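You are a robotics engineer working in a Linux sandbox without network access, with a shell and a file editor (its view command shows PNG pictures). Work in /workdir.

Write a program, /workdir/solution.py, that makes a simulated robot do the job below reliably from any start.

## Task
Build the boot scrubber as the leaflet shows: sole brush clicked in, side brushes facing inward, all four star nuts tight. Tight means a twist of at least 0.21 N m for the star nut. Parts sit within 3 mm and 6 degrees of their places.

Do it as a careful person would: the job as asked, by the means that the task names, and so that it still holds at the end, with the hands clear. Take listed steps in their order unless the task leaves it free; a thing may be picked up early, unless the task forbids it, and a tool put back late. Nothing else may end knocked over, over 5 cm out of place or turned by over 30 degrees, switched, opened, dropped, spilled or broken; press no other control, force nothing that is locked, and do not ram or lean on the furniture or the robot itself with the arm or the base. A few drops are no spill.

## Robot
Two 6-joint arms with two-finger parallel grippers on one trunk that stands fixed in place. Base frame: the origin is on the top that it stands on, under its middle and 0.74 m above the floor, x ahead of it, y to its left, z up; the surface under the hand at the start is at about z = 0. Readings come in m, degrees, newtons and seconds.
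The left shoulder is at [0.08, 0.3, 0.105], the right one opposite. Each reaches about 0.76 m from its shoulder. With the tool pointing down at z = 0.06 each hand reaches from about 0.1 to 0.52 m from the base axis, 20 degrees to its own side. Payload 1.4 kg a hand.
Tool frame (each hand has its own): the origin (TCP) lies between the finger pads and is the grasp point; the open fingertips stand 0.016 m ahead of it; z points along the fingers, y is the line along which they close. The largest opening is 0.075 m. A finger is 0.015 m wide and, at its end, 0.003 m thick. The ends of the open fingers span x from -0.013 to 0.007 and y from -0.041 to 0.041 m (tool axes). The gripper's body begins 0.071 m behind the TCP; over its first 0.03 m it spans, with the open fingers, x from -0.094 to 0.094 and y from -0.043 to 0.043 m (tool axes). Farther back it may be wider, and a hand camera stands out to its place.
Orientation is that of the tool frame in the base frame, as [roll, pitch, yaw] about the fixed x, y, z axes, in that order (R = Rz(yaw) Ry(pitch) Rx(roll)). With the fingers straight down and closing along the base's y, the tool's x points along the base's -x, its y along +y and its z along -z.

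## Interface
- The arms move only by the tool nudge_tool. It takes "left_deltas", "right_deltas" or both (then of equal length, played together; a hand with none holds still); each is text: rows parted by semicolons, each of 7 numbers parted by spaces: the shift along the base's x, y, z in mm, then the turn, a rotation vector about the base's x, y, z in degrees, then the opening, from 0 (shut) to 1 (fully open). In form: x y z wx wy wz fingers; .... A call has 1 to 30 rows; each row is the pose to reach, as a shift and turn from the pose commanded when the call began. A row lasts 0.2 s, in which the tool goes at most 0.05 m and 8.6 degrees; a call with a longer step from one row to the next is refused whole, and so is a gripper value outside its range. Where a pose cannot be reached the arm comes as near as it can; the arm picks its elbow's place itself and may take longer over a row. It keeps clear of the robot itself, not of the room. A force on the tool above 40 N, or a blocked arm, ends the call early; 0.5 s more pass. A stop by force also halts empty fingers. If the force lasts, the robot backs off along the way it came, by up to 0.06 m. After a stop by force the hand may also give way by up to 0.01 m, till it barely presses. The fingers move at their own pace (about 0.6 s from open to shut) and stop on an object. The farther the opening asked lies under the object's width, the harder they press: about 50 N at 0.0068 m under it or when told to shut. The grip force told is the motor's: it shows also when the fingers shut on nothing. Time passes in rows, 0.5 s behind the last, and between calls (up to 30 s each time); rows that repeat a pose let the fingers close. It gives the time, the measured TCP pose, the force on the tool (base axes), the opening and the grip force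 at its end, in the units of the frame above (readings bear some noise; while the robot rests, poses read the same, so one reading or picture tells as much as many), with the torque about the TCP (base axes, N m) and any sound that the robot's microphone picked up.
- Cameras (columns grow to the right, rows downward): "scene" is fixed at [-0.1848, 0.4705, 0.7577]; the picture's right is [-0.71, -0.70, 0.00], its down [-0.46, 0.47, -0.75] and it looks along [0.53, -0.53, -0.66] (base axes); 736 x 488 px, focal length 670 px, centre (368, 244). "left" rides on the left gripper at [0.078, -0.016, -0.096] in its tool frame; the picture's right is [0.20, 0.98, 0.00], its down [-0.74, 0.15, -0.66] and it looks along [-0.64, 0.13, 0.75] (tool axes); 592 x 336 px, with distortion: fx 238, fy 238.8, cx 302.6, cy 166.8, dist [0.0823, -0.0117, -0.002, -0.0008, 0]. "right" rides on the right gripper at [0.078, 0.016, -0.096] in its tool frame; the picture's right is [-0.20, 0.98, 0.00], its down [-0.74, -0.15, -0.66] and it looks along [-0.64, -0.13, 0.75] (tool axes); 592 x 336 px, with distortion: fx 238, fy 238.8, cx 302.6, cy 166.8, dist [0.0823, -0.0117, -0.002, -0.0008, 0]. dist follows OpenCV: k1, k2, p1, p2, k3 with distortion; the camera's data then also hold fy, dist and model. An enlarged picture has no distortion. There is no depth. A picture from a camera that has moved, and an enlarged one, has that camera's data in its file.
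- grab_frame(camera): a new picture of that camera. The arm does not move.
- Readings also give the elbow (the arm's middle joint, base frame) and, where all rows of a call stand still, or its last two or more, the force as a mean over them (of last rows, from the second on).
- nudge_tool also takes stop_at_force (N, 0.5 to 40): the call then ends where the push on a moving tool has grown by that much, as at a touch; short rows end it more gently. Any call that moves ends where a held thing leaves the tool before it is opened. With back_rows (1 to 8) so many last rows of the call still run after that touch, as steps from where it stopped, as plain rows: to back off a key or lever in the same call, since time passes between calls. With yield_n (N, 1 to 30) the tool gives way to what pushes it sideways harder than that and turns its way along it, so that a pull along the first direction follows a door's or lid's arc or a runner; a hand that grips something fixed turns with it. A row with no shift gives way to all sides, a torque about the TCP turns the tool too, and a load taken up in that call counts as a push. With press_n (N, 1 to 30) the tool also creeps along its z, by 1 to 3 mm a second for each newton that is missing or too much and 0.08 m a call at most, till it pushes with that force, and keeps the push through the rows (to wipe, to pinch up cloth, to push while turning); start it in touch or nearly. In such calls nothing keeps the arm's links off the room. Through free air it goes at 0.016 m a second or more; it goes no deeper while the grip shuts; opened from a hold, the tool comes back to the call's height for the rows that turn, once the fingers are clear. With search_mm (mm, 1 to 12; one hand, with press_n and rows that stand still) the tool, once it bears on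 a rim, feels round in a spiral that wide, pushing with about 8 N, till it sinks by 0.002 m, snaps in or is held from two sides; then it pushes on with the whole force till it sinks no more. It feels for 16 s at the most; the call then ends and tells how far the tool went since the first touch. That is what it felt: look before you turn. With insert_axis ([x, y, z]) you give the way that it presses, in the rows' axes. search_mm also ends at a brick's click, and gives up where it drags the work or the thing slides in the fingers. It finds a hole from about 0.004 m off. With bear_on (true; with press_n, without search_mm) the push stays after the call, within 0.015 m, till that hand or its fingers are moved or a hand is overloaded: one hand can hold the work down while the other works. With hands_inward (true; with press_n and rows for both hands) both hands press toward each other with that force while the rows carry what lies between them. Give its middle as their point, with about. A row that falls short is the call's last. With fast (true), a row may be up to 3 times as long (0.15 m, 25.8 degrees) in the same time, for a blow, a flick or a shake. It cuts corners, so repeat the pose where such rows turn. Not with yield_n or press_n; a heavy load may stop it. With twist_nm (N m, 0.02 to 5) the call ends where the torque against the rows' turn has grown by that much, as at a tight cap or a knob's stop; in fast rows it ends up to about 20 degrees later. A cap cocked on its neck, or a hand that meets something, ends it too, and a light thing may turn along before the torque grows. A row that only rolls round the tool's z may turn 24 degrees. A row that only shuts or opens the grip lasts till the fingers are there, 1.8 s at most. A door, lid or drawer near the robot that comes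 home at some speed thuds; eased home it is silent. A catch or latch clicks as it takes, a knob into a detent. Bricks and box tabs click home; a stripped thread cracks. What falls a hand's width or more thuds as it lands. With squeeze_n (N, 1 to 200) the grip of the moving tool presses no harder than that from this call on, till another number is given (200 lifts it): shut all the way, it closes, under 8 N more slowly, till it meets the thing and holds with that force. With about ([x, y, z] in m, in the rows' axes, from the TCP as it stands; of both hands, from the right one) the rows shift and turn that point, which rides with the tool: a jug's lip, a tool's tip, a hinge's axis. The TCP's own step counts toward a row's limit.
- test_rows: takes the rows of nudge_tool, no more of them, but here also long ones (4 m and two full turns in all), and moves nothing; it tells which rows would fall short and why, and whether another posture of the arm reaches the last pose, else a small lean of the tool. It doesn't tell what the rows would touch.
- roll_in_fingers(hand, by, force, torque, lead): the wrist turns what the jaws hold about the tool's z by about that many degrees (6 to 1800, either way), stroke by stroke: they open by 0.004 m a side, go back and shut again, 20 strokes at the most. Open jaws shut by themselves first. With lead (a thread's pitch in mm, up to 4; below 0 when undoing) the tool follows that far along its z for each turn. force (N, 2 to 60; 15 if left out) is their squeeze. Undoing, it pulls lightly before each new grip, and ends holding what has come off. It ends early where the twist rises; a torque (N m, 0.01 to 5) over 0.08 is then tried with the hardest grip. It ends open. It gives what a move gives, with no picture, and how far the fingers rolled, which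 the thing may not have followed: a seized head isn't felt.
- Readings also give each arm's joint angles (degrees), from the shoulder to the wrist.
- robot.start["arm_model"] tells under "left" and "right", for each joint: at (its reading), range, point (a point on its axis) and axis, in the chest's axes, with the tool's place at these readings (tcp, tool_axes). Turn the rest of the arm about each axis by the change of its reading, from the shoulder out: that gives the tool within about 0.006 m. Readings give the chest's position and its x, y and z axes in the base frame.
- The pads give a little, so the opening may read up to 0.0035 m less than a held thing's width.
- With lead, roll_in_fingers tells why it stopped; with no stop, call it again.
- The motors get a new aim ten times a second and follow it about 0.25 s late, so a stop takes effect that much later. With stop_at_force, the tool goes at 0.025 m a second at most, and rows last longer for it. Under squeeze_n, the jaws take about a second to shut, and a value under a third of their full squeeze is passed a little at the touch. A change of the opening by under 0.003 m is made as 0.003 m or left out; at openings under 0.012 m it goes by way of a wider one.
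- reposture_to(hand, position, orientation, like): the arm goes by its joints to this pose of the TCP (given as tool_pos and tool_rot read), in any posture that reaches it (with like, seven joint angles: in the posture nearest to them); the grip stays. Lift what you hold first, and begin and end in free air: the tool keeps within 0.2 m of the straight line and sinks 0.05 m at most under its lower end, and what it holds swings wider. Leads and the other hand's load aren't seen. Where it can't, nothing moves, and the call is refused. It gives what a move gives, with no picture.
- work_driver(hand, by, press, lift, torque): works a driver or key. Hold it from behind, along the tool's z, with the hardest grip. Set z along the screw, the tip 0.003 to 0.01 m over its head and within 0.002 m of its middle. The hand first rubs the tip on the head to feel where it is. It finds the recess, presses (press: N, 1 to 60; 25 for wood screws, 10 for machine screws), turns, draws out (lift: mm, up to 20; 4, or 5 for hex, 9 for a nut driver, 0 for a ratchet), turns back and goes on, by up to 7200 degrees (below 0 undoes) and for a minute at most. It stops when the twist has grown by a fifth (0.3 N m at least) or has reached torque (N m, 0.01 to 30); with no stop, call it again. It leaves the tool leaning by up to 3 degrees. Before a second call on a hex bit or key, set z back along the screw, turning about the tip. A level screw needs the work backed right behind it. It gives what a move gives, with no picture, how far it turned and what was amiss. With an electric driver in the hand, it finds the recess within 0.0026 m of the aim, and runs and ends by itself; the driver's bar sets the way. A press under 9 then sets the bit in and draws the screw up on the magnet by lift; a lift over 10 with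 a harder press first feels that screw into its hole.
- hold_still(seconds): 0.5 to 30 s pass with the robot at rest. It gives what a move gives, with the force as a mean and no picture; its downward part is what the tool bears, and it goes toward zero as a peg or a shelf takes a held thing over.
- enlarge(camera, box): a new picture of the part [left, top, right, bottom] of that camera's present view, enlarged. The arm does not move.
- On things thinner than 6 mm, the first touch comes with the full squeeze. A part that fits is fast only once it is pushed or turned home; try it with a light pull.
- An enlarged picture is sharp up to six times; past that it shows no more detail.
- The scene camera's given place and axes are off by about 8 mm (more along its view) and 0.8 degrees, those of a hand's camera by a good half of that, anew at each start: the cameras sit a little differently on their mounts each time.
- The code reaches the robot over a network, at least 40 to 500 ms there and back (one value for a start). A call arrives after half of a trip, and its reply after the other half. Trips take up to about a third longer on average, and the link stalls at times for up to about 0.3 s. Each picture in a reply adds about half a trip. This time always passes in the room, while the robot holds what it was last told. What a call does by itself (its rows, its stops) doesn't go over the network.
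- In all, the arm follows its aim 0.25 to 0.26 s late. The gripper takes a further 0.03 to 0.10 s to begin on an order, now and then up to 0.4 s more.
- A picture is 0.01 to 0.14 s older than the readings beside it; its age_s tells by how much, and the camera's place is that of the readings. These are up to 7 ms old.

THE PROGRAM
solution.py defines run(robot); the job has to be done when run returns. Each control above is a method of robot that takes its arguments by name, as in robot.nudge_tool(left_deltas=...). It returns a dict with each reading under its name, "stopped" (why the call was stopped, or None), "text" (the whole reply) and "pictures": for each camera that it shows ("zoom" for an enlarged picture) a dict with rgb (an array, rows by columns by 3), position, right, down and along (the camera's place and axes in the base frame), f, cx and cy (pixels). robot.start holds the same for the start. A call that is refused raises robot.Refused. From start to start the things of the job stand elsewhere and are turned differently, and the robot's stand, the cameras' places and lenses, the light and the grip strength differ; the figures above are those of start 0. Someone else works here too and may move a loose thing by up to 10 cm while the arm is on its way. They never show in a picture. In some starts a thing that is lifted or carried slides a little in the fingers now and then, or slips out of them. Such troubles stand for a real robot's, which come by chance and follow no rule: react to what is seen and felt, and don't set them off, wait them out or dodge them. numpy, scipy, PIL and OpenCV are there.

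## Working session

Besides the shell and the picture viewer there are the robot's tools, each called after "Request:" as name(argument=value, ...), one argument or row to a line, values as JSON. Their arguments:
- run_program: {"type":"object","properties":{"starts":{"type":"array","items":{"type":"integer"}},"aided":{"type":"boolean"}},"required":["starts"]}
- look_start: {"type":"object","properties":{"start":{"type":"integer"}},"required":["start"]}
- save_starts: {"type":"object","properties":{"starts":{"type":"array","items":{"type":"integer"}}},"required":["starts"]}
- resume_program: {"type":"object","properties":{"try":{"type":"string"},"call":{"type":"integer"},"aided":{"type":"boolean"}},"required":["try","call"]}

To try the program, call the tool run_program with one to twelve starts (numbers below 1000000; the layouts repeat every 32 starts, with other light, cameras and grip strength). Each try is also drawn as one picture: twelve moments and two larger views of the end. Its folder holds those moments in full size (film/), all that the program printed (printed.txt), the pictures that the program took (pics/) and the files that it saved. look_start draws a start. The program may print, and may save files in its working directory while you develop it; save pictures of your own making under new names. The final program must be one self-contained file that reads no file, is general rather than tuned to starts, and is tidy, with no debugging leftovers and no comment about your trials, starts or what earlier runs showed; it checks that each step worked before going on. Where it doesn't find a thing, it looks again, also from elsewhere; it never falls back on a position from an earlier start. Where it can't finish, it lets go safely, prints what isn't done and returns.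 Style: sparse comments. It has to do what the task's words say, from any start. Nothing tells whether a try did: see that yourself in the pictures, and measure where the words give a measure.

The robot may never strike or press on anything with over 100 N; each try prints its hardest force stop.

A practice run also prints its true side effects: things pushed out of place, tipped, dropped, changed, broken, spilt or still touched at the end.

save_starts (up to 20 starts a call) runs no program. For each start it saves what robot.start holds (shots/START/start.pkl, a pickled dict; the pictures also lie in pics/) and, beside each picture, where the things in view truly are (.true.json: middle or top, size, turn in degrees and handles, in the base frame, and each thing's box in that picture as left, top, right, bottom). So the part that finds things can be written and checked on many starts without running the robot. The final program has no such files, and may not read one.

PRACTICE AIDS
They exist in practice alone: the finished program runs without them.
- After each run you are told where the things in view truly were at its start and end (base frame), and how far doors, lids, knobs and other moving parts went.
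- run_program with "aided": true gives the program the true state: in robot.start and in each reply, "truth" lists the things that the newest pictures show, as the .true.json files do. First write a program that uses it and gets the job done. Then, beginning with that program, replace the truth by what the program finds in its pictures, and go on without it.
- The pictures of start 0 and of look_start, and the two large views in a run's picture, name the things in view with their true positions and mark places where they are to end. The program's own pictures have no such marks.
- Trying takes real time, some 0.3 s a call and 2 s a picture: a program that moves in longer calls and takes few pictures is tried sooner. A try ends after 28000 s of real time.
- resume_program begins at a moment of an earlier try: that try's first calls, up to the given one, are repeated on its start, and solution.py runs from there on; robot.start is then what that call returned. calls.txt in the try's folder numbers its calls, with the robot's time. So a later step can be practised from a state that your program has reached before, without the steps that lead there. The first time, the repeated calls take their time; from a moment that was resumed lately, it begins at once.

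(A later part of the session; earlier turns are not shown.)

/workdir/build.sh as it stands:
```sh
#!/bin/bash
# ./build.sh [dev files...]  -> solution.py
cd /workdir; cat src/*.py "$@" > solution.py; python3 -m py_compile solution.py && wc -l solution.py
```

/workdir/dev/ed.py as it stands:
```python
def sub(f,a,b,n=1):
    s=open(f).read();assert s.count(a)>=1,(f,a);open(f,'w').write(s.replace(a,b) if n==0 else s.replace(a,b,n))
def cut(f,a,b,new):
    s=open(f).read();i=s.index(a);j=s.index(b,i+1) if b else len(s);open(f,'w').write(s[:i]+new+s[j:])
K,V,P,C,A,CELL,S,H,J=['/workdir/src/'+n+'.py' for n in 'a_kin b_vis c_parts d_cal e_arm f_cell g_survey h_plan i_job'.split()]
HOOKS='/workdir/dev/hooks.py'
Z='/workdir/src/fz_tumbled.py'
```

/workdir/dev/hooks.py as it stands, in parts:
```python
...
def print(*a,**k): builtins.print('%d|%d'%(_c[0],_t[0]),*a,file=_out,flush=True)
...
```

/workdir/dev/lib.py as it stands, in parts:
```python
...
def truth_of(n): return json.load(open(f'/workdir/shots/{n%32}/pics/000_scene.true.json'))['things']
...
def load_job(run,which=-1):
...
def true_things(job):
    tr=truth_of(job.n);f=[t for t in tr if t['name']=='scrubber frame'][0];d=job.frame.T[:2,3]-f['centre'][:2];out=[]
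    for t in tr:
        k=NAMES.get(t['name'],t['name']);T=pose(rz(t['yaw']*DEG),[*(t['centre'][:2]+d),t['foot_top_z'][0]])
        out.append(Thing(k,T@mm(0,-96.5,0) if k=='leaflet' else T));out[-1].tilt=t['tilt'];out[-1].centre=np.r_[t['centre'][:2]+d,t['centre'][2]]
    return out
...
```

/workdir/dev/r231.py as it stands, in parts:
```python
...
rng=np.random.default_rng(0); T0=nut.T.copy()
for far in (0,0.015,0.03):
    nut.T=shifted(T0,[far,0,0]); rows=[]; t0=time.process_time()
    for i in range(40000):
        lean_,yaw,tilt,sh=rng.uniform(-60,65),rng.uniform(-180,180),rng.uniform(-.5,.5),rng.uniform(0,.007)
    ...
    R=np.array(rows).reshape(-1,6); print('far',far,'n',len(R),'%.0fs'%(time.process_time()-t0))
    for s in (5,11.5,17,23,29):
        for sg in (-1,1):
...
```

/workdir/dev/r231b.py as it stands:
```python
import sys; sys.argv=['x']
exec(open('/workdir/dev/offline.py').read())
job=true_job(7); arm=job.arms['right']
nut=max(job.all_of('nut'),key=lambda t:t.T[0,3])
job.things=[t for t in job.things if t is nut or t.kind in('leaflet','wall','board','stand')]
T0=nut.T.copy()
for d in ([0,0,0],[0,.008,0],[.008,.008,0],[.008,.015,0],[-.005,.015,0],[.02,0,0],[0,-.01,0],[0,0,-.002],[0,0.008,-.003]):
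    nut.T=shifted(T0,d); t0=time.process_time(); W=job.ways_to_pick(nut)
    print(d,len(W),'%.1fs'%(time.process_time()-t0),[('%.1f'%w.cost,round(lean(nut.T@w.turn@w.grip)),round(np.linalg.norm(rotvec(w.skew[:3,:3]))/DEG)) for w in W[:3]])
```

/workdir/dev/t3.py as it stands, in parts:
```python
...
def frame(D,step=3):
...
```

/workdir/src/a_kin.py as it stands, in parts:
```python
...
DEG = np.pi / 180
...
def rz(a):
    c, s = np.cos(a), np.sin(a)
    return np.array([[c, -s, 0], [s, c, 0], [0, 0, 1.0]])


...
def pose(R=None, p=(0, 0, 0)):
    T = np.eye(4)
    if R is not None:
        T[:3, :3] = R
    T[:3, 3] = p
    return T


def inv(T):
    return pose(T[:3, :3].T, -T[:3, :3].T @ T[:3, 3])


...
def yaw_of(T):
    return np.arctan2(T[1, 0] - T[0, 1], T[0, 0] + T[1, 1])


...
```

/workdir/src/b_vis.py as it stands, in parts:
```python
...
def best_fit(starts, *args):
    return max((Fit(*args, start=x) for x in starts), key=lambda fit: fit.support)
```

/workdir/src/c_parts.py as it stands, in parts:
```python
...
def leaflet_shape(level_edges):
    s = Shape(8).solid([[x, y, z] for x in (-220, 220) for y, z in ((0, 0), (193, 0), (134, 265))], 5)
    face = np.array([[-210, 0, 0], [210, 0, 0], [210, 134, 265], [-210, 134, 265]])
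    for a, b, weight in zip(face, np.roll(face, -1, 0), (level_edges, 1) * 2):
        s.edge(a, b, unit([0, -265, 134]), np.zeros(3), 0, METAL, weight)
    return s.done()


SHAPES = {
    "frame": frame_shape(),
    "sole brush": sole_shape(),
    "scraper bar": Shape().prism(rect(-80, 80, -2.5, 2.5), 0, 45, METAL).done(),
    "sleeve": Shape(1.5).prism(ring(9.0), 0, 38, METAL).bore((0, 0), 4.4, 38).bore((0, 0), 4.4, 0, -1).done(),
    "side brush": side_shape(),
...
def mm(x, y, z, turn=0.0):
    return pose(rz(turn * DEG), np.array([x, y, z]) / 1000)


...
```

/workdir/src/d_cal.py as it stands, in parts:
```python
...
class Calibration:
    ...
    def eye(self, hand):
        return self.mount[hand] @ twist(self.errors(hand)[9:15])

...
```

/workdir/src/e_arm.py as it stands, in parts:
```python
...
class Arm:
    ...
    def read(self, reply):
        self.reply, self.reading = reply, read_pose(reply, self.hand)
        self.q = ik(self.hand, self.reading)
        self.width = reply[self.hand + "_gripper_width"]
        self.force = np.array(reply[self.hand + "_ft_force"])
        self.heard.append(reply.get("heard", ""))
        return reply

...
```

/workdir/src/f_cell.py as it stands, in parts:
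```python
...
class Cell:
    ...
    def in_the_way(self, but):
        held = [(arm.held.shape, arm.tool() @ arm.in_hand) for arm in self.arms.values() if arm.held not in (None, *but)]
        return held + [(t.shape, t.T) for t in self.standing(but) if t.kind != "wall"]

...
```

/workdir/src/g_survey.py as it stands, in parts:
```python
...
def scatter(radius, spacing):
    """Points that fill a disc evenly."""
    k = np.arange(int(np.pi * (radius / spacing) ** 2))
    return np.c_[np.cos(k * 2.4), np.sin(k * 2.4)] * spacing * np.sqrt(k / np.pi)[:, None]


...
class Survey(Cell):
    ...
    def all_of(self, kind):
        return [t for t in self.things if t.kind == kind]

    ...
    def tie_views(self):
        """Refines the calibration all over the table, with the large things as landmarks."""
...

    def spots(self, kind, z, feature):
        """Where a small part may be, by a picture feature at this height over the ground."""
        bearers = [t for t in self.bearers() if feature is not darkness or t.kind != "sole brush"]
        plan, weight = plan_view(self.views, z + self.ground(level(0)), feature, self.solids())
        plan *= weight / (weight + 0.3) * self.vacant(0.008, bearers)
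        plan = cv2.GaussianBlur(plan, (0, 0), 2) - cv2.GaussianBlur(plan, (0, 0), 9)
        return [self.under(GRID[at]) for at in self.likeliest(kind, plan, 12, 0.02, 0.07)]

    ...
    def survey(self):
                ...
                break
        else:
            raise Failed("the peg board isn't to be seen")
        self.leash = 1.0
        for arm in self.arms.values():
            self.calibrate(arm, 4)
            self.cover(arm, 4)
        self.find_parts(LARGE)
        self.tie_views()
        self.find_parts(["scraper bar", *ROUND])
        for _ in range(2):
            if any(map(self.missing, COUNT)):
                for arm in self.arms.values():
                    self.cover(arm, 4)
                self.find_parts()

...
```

View /workdir/dev/v/m231.png

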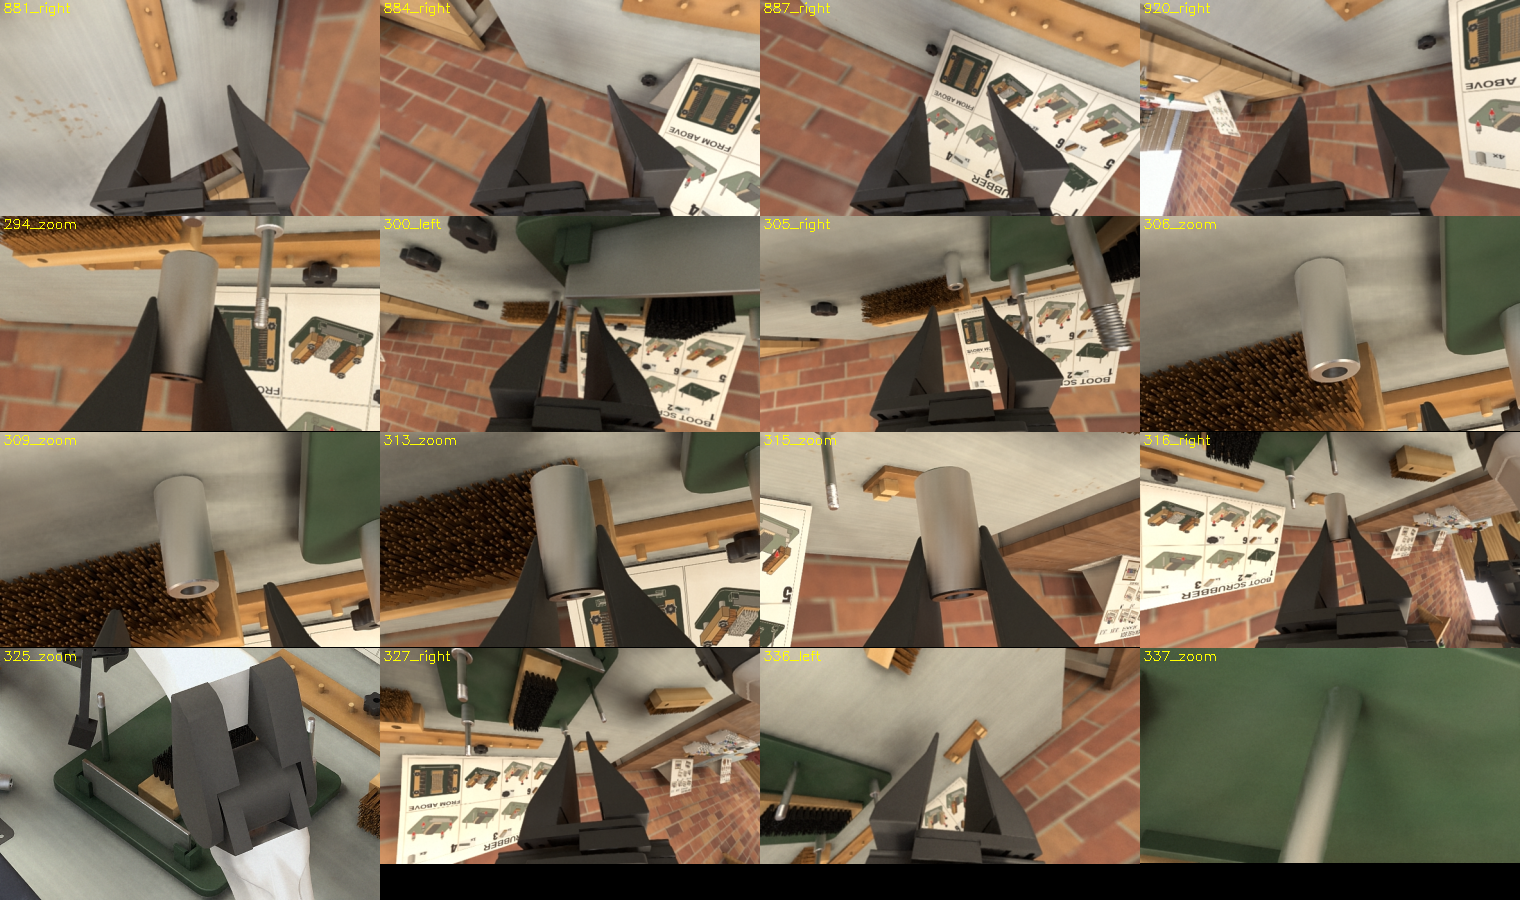

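```bash
cd /workdir && cat dev/lib.py | head -50; cat > dev/leaf.py <<'E'
exec(open('/workdir/dev/lib.py').read())
import re
for r in sorted(glob.glob('/workdir/runs/03[45]_*'))+glob.glob('/workdir/runs/033_start135')+glob.glob('/workdir/runs/031_start167'):
    n=int(r.split('start')[1]); S=sorted(glob.glob(r+'/state_*.pkl'),key=lambda s:int(re.findall(r'state_(\d+)',s)[0]))
    tr=[t for t in truth_of(n%32) if t['name']=='leaflet']
    if not S or not tr: continue
    try: job=load_job(r.split('/')[-1],int(re.findall(r'state_(\d+)',S[0])[0]))
    except Exception as e: print(n,'ERR',e); continue
    t=tr[0]; T=pose(rz(t['yaw']*DEG),[*t['centre'][:2],0])@mm(0,-96.5,0)
    fr=[f for f in truth_of(n%32) if f['name']=='scrubber frame'][0]
    for l in job.all_of('leaflet'):
        D=inv(T)@l.T; print(n,n%32,'err',np.round(D[:3,3]*1000,1),'yaw %.1f'%(yaw_of(D)/DEG),'frame err',np.round((job.frame.T[:2,3]-fr['centre'][:2])*1000,1))
    if not job.all_of('leaflet'): print(n,'no leaflet')
E
python3 dev/leaf.py
```

```text
import json,glob,pickle,os,sys,time
for _f in sorted(glob.glob('/workdir/src/*.py')): exec(compile(open(_f).read(),_f,'exec'))
np.set_printoptions(precision=2,suppress=True,linewidth=200)
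def v6(T): x=untwist(T);return np.r_[x[:3]*1000,x[3:]/DEG]
def loadpic(f):
    p=json.load(open(f[:-4]+'.json'));p['rgb']=cv2.imread(f)[:,:,::-1].copy();return p
def start_of(n): return pickle.load(open(f'/workdir/shots/{n}/start.pkl','rb'))
def truth_of(n): return json.load(open(f'/workdir/shots/{n%32}/pics/000_scene.true.json'))['things']
def draw(view,items,scale=1.5,im=None,colour=(0,0,255)):
    if im is None: im=cv2.resize(view.rgb[:,:,::-1],None,fx=scale,fy=scale,interpolation=cv2.INTER_CUBIC)
    for shape,T,*h in items:
        e=edge_profiles(view,shape,T,3,h[0] if h else ())
        for u in ([] if e is None else e['uv']):
            u=np.round((u+.5)*scale-.5).astype(int);im[u[1]:u[1]+2,u[0]:u[0]+2]=colour
    return im
def save(name,ims,cols):
    ims=list(ims);h=max(x.shape[0] for x in ims);w=max(x.shape[1] for x in ims)
    ims=[np.pad(x,((0,h-x.shape[0]),(0,w-x.shape[1]),(0,0))) for x in ims]
    while len(ims)%cols: ims.append(np.zeros_like(ims[0]))
    cv2.imwrite(f'/workdir/dev/v/{name}.png',np.vstack([np.hstack(ims[i:i+cols]) for i in range(0,len(ims),cols)]))
def pics_by_call(run):
    calls=[l.split() for l in open(f'/workdir/runs/{run}/calls.txt')]
    calls=[int(c[0]) for c in calls if len(c)>3 and c[3] in('grab_frame','enlarge')]
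    files=[f for f in sorted(glob.glob(f'/workdir/runs/{run}/pics/*.png'),key=lambda f:int(os.path.basename(f).split('_')[0])) if not os.path.basename(f).startswith('000')]
    assert len(calls)==len(files),(len(calls),len(files));return dict(zip(calls,files))
def gains_of(run): return {h:grey_balance(loadpic(f'/workdir/runs/{run}/pics/000_{h}.png')['rgb']) for h in('left','right','scene')}
def label(im,t): cv2.putText(im,t,(4,16),0,.55,(0,0,0),3);cv2.putText(im,t,(4,16),0,.55,(0,255,255),1);return im
NAMES={'scrubber frame':'frame','spacer sleeve':'sleeve','star nut':'nut','slotted stand':'stand','long peg board':'board'}
def upgrade(c):
    if len(c['x'])==43:
        c=dict(c);keep=np.r_[0:26,28:45];x=np.zeros(47);x[keep]=c['x'];cov=np.eye(47)*1e-6;cov[np.ix_(keep,keep)]=c['cov'];c.update(x=x,mean=x.copy(),cov=cov,prior=np.linalg.inv(cov),sightings=[])
    return c
def load_job(run,which=-1):
    f=sorted(glob.glob(f'/workdir/runs/{run}/state_*.pkl'),key=lambda f:int(f.split('_')[-1][:-4]))[which] if which<1 else f'/workdir/runs/{run}/state_{which}.pkl'
    d=pickle.load(open(f,'rb'));n=int(run.split('start')[1])
    class R:
        start=start_of(n%32);Refused=KeyError
    R.start['pictures']={h:loadpic(f'/workdir/runs/{run}/pics/000_{h}.png') for h in('left','right','scene')}
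    job=Job(R);job.cal.__dict__.update(upgrade(d['cal']));job.frame.T=d['frame'];job.n=n;job.leash=d['leash'];job.pics=pics_by_call(run)
    for t in d['things']: job.things.append(Thing(t['kind'],t['T']));job.things[-1].__dict__.update(t);job.things[-1].tight=t.get('tight',t.get('checked'))
    for h,a in job.arms.items(): a.__dict__.update(d['arms'][h]);a.held=None if a.held is None else job.things[a.held];a.q=a.aim
    for v in d['views']:
        view=View(loadpic(job.pics[v['call']]),job.gains[v['name']]);view.__dict__.update(v);job.place_view(view);job.expose(view);job.views.append(view)
    return job
def true_things(job):
    tr=truth_of(job.n);f=[t for t in tr if t['name']=='scrubber frame'][0];d=job.frame.T[:2,3]-f['centre'][:2];out=[]
    for t in tr:
        k=NAMES.get(t['name'],t['name']);T=pose(rz(t['yaw']*DEG),[*(t['centre'][:2]+d),t['foot_top_z'][0]])
        out.append(Thing(k,T@mm(0,-96.5,0) if k=='leaflet' else T));out[-1].tilt=t['tilt'];out[-1].centre=np.r_[t['centre'][:2]+d,t['centre'][2]]
    return out
192 0 err [4.1 8.  1.6] yaw 0.2 frame err [ 1.3 -5.6]
193 1 err [7.6 5.7 1.4] yaw 2.4 frame err [ 2.5 -9.9]
194 2 err [ 3.8 -2.   2.8] yaw -0.5 frame err [-2.3 -1.1]
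195 3 err [1.4 2.  2.2] yaw -0.7 frame err [ 2.2 -0.8]
197 5 err [2.1 2.  1.4] yaw 0.6 frame err [-0.8 -0.5]
198 6 err [-1.5  8.2  1.5] yaw 0.2 frame err [ 4.1 -0.4]
199 7 err [-5.   7.8  0.9] yaw -0.5 frame err [1.8 5.1]
200 8 err [-10.2  -1.9   1.4] yaw 0.1 frame err [-4.3  6.7]
201 9 err [-3.9 -6.5  2.4] yaw -0.4 frame err [-7.5  1.9]
202 10 err [-3.2  5.  -1.5] yaw 0.0 frame err [-3.1  1.8]
203 11 err [-11.4   8.4  -1.2] yaw -0.3 frame err [-3.8  2.2]
205 13 err [-6.  11.1 -0.9] yaw 0.2 frame err [1.  2.3]
206 14 err [4.  2.9 3.5] yaw -0.9 frame err [ 1.4 -0.5]
207 15 err [-15.1   5.2   0.8] yaw -1.1 frame err [-3.1  2.8]
208 16 err [-21.5  28.8  -0.5] yaw -4.2 frame err [ 2.  -2.8]
209 17 err [ 1.3 -6.3  1.9] yaw 0.3 frame err [-7.6 -4.3]
210 18 err [ 2.1 -7.   1.5] yaw 0.0 frame err [-11.2  -3.4]
211 19 err [13.7  3.8  2.3] yaw 2.1 frame err [ 3.4 -8.8]
212 20 err [ 3.9 10.5  0.3] yaw 0.5 frame err [ 7.  -3.3]
213 21 err [0.9 6.9 1.6] yaw 0.0 frame err [ 3.  -2.1]
214 22 err [-4.7  0.6  2.6] yaw -1.0 frame err [-1.5  0. ]
215 23 err [2.  9.2 3.4] yaw -0.9 frame err [6.8 0.8]
216 24 err [-0.7 -2.8  2.5] yaw 0.3 frame err [-4.2  0.8]
135 7 err [3.6 1.3 0.7] yaw 0.5 frame err [-0.9 -3.9]
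167 7 err [2.1 2.8 0.5] yaw -0.1 frame err [ 2.6 -0.7]
```

```bash
cd /workdir && sed -e 's/for far in (0,0.015,0.03)/for far in [float(N[1])]/; s/\[far,0,0\]/[0,far,0]/; s/range(40000)/range(120000)/; s/(5,11.5,17,23,29)/(11.5,17,20,23,29)/' dev/r231.py > dev/r231c.py; for o in 0.008 0.016; do python3 dev/r231c.py 0 $o > /tmp/r231_$o.txt & done; wait; cat /tmp/r231_0.008.txt /tmp/r231_0.016.txt
```

```text
[ 0.67 -0.25  0.  ] [('board', array([ 0.5 , -0.14,  0.  ])), ('leaflet', array([ 0.59, -0.  ,  0.  ])), ('wall', array([0.78, 0.  , 0.  ]))] [-0.22  0.    0.  ] [0.22 0.19 0.27]
far 0.008 n 75 42s
  skew<12 2 lean [-39. -37. -36.] yaw [-119. -119. -119.] shallow [5.8 6.1] cost [5.6 7.3]
  skew<12 3 lean [50. 50. 50.] yaw [41. 44. 44.] shallow [5.3 5.7] cost [3.2 4.4]
  skew<17 2 lean [-39. -37. -36.] yaw [-119. -119. -119.] shallow [5.8 6.1] cost [5.6 7.3]
  skew<17 9 lean [46. 48. 50.] yaw [22. 36. 44.] shallow [2.5 5.9] cost [3.2 4.4]
  skew<20 2 lean [-39. -37. -36.] yaw [-119. -119. -119.] shallow [5.8 6.1] cost [5.6 7.3]
  skew<20 16 lean [44. 47. 50.] yaw [22. 43. 81.] shallow [2.5 5.8] cost [1.3 3.7]
  skew<23 2 lean [-39. -37. -36.] yaw [-119. -119. -119.] shallow [5.8 6.1] cost [5.6 7.3]
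  skew<23 20 lean [44. 46. 50.] yaw [22. 59. 81.] shallow [1.6 5.8] cost [1.3 3.5]
  skew<29 39 lean [-39. -23.  -3.] yaw [-119.  -95.  -75.] shallow [0.4 5. ] cost [1.5 2.9]
  skew<29 36 lean [ 1. 45. 50.] yaw [-79.  59.  87.] shallow [1.6 5.4] cost [1.3 3.2]
[ 0.67 -0.25  0.  ] [('board', array([ 0.5 , -0.14,  0.  ])), ('leaflet', array([ 0.59, -0.  ,  0.  ])), ('wall', array([0.78, 0.  , 0.  ]))] [-0.22  0.    0.  ] [0.22 0.19 0.27]
far 0.016 n 42 42s
  skew<20 1 lean [46. 46. 46.] yaw [79. 79. 79.] shallow [6.4 6.4] cost [3.9 3.9]
  skew<23 1 lean [46. 46. 46.] yaw [79. 79. 79.] shallow [6.4 6.4] cost [3.9 3.9]
  skew<29 39 lean [-29. -23.  -3.] yaw [-110.  -93.  -78.] shallow [0.4 4.5] cost [1.5 2.8]
  skew<29 3 lean [ 1.  3. 46.] yaw [-79. -76.  79.] shallow [1.6 5.8] cost [3.9 4.4]
```

```bash
cd /workdir && cat > dev/leaf2.py <<'E'
exec(open('/workdir/dev/lib.py').read())
import re
runs=sorted(glob.glob('/workdir/runs/03[45]_*'))+glob.glob('/workdir/runs/033_start135')+glob.glob('/workdir/runs/031_start167')
for r in runs[int(sys.argv[1])::2]:
    n=int(r.split('start')[1]); S=sorted(glob.glob(r+'/state_*.pkl'),key=lambda s:int(re.findall(r'state_(\d+)',s)[0]))
    if not S or not [t for t in truth_of(n%32) if t['name']=='leaflet'] or n in (193,203): continue
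    job=load_job(r.split('/')[-1],int(re.findall(r'state_(\d+)',S[0])[0]))
    T=[t for t in true_things(job) if t.kind=='leaflet'][0].T
    for l in job.all_of('leaflet'):
        t0=time.process_time(); hides=job.in_the_way([l]); s=''
        for shape in ("leaflet's sides","leaflet"):
            fit=best_fit(np.outer([-.012,0,.012],np.eye(6)[0]),job.views,SHAPES[shape],l.T,[0.02,0.015,0.002,0.01,0.005,0.04],[0.012,0.006,0.003,0.002],hides)
            D=inv(T)@fit.T; s+=' | %s yaw %4.1f sup %.2f'%(np.round(D[:2,3]*1000),yaw_of(D)/DEG,fit.support)
        D=inv(T)@l.T; print(n,'was',np.round(D[:2,3]*1000),'yaw %4.1f'%(yaw_of(D)/DEG),s,'%.1fs'%(time.process_time()-t0),flush=True)
E
for k in 0 1; do python3 dev/leaf2.py $k > /tmp/leaf_$k.txt 2>&1 & done; wait; sort /tmp/leaf_0.txt /tmp/leaf_1.txt
```

```text
135 was [-0.  2.] yaw  0.5  | [ 1. -0.] yaw  0.2 sup 0.73 | [ 0. -0.] yaw -0.1 sup 0.74 6.1s
167 was [1. 0.] yaw -0.1  | [ 1. -2.] yaw  0.1 sup 0.80 | [ 1. -1.] yaw -0.0 sup 0.80 6.4s
192 was [-1.  7.] yaw  0.2  | [ 2. -1.] yaw -0.1 sup 0.82 | [ 2. -1.] yaw -0.0 sup 0.76 7.1s
194 was [3. 0.] yaw -0.5  | [-0.  1.] yaw  0.0 sup 0.80 | [0. 2.] yaw  0.1 sup 0.77 5.7s
195 was [ 1. -0.] yaw -0.7  | [ 0. -2.] yaw -0.4 sup 0.78 | [1. 1.] yaw -0.1 sup 0.80 6.2s
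197 was [2. 3.] yaw  0.6  | [ 1. -1.] yaw  0.3 sup 0.81 | [ 0. -0.] yaw -0.1 sup 0.84 5.9s
198 was [-2.  4.] yaw  0.2  | [ 0. -1.] yaw  0.1 sup 0.84 | [1. 0.] yaw  0.3 sup 0.80 5.4s
199 was [0. 6.] yaw -0.5  | [ 1. -1.] yaw  0.2 sup 0.84 | [0. 1.] yaw  0.2 sup 0.79 6.7s
200 was [-4.  2.] yaw  0.1  | [-3. -1.] yaw  0.1 sup 0.70 | [-4. -1.] yaw  0.1 sup 0.76 5.8s
201 was [-2.  1.] yaw -0.4  | [ 1. -1.] yaw  0.4 sup 0.80 | [1. 1.] yaw  0.3 sup 0.77 7.0s
202 was [-1.  8.] yaw  0.0  | [-1. -1.] yaw -0.1 sup 0.74 | [1. 0.] yaw  0.2 sup 0.75 6.8s
205 was [-4. 10.] yaw  0.2  | [-2. -2.] yaw  0.7 sup 0.72 | [-4.  1.] yaw -0.1 sup 0.73 6.5s
206 was [4. 1.] yaw -0.9  | [ 3. -1.] yaw -0.9 sup 0.76 | [ 4. -1.] yaw -0.7 sup 0.79 6.1s
207 was [-12.   8.] yaw -1.1  | [-2.  7.] yaw -1.8 sup 0.60 | [-3. -0.] yaw  0.0 sup 0.75 6.5s
208 was [-25.  27.] yaw -4.2  | [-8. 22.] yaw -2.6 sup 0.49 | [-12.  22.] yaw -4.1 sup 0.52 7.0s
209 was [-3.  1.] yaw  0.3  | [-3. -2.] yaw -0.0 sup 0.77 | [-3. -0.] yaw  0.1 sup 0.82 6.3s
210 was [-1.  4.] yaw  0.0  | [-1.  2.] yaw  0.3 sup 0.69 | [-1.  2.] yaw  0.3 sup 0.78 6.2s
211 was [5. 1.] yaw  2.1  | [ 3. -7.] yaw  3.0 sup 0.69 | [-6. -0.] yaw -0.2 sup 0.74 5.6s
212 was [0. 4.] yaw  0.5  | [ 1. -1.] yaw  0.4 sup 0.80 | [1. 2.] yaw  0.3 sup 0.84 5.9s
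213 was [-1.  4.] yaw  0.0  | [ 2. -2.] yaw  0.4 sup 0.78 | [ 2. -0.] yaw  0.4 sup 0.79 6.9s
214 was [-6.  2.] yaw -1.0  | [-3.  3.] yaw  0.3 sup 0.83 | [-2. -0.] yaw -0.4 sup 0.76 5.3s
215 was [3. 2.] yaw -0.9  | [ 4. -0.] yaw -0.8 sup 0.81 | [ 4. -0.] yaw -0.8 sup 0.79 5.8s
216 was [0. 1.] yaw  0.3  | [-0.  4.] yaw  0.7 sup 0.77 | [1. 2.] yaw  0.8 sup 0.77 6.0s
```

```bash
cd /workdir && python3 - <<'E'
exec(open('/workdir/dev/ed.py').read())
sub(P,'for x in (-220, 220) for y, z in ((0, 0), (193, 0)','for x in (-216, 216) for y, z in ((0, 0), (193, 0)')
sub(S,'''    def spots(self, kind, z, feature):''','''    def refit_leaflet(self):
        """Places the leaflet more exactly, once the arms are calibrated."""
        for leaflet in self.all_of("leaflet"):
            starts, spread = np.pad(scatter(0.02, 0.015), ((0, 0), (0, 4))), [0.02, 0.02, 0.002, 0.01, 0.005, 0.06]
            fit = best_fit(starts, self.views, leaflet.shape, leaflet.T, spread, [0.012, 0.008, 0.005, 0.003, 0.002], self.in_the_way([leaflet]))
            leaflet.T = fit.T if fit.support > 0.55 else leaflet.T

    def spots(self, kind, z, feature):''')
sub(S,'''        self.tie_views()
''','''        self.tie_views()
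        self.refit_leaflet()
''')
E
./build.sh && python3 dev/unused.py; cat > dev/leaf3.py <<'E'
exec(open('/workdir/dev/lib.py').read())
for r in sys.argv[1:]:
    S=sorted(int(s.split('state_')[1][:-4]) for s in glob.glob('/workdir/runs/'+r+'/state_*.pkl'))
    job=load_job(r,S[0]); T=[t for t in true_things(job) if t.kind=='leaflet'][0].T; l=job.all_of('leaflet')[0]
    was=inv(T)@l.T; t0=time.process_time(); job.refit_leaflet(); D=inv(T)@l.T
    print(r,len(scatter(0.02,0.015)),np.round(was[:2,3]*1000),'->',np.round(D[:3,3]*1000),'yaw %.1f'%(yaw_of(D)/DEG),'%.0fs'%(time.process_time()-t0),flush=True)
E
python3 dev/leaf3.py 035_start208 035_start207 034_start199 035_start206 > /tmp/l0.txt 2>&1 & (python3 dev/leaf3.py 035_start211 035_start205 033_start135; python3 dev/r231b.py) > /tmp/l1.txt 2>&1; wait; cat /tmp/l0.txt /tmp/l1.txt
```

```text
2667 solution.py
156 8
035_start208 5 [-25.  27.] -> [-25.  27.  -1.] yaw -4.2 7s
035_start207 5 [-12.   8.] -> [-3. -0.  5.] yaw 0.1 7s
034_start199 5 [0. 6.] -> [0. 1. 3.] yaw 0.2 7s
035_start206 5 [4. 1.] -> [ 4. -1.  6.] yaw -0.7 7s
035_start211 5 [5. 1.] -> [-4.  0.  5.] yaw -0.4 6s
035_start205 5 [-4. 10.] -> [-4.  1.  5.] yaw -0.2 7s
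033_start135 5 [-0.  2.] -> [ 0. -0.  4.] yaw -0.1 7s
[0, 0, 0] 10 1.4s [('7.5', 48, 7), ('8.1', 46, 10), ('8.4', 43, 11)]
[0, 0.008, 0] 0 3.4s []
[0.008, 0.008, 0] 1 1.6s [('10.0', 50, 10)]
[0.008, 0.015, 0] 0 3.3s []
[-0.005, 0.015, 0] 0 3.5s []
[0.02, 0, 0] 2 1.5s [('7.6', 47, 10), ('8.5', 44, 9)]
[0, -0.01, 0] 11 0.9s [('5.8', 45, 4), ('6.1', 37, 11), ('6.6', 42, 5)]
[0, 0, -0.002] 4 1.7s [('7.5', 48, 4), ('8.0', 43, 10), ('8.4', 37, 15)]
[0, 0.008, -0.003] 0 3.5s []
```

```bash
cd /workdir && python3 - <<'E'
exec(open('/workdir/dev/ed.py').read())
sub(S,'''        for leaflet in self.all_of("leaflet"):
            starts, spread = np.pad(scatter(0.02, 0.015), ((0, 0), (0, 4))), [0.02, 0.02, 0.002, 0.01, 0.005, 0.06]
            fit = best_fit(starts, self.views, leaflet.shape, leaflet.T, spread, [0.012, 0.008, 0.005, 0.003, 0.002], self.in_the_way([leaflet]))
            leaflet.T = fit.T if fit.support > 0.55 else leaflet.T
''','''        spread = np.array([0.02, 0.02, 0.002, 0.01, 0.005, 0.06])
        for leaflet in self.all_of("leaflet"):
            for starts in (np.outer((-0.012, 0, 0.012), np.eye(6)[0]), self.rng.normal(size=(20, 6)) * spread):
                fit = best_fit(starts, self.views, leaflet.shape, leaflet.T, spread, [0.012, 0.006, 0.003, 0.002], self.in_the_way([leaflet]))
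                if fit.support > 0.62:
                    leaflet.T = fit.T
                    return
''')
E
./build.sh && python3 dev/unused.py; python3 dev/leaf3.py 035_start208 035_start207 > /tmp/l0.txt 2>&1 & (python3 dev/leaf3.py 035_start211 035_start205 033_start135; python3 dev/offline.py 19 11) > /tmp/l1.txt 2>&1; wait; cat /tmp/l0.txt /tmp/l1.txt
```

```text
2670 solution.py
156 8
035_start208 5 [-25.  27.] -> [-3.  3.  5.] yaw -0.4 26s
035_start207 5 [-12.   8.] -> [-3. -0.  5.] yaw 0.0 4s
035_start211 5 [5. 1.] -> [-6. -0.  6.] yaw -0.2 3s
035_start205 5 [-4. 10.] -> [-4.  1.  5.] yaw -0.1 3s
033_start135 5 [-0.  2.] -> [ 0. -0.  4.] yaw -0.1 3s
19 24s  |so l2 |sc l2 |sl r2 r2 r2 ~r6 |si l2 DETr1s> r2 |nu r2 r2 r3 r3 | l225 r225 l225 r225
11 19s  |so r2 |sc l2 |sl l2 l2 r2 r4 |si r2 l2 |nu r2 r2 r4 ~r7(sk0) | r180 r225 r225 r112
```

```bash
cd /workdir && rm -rf /tmp/src_039 && cp -r src /tmp/src_039 && cp solution.py /tmp/solution_039.py && md5sum solution.py
```

```text
1fb75b645c6826df220b42028929d22f  solution.py
```

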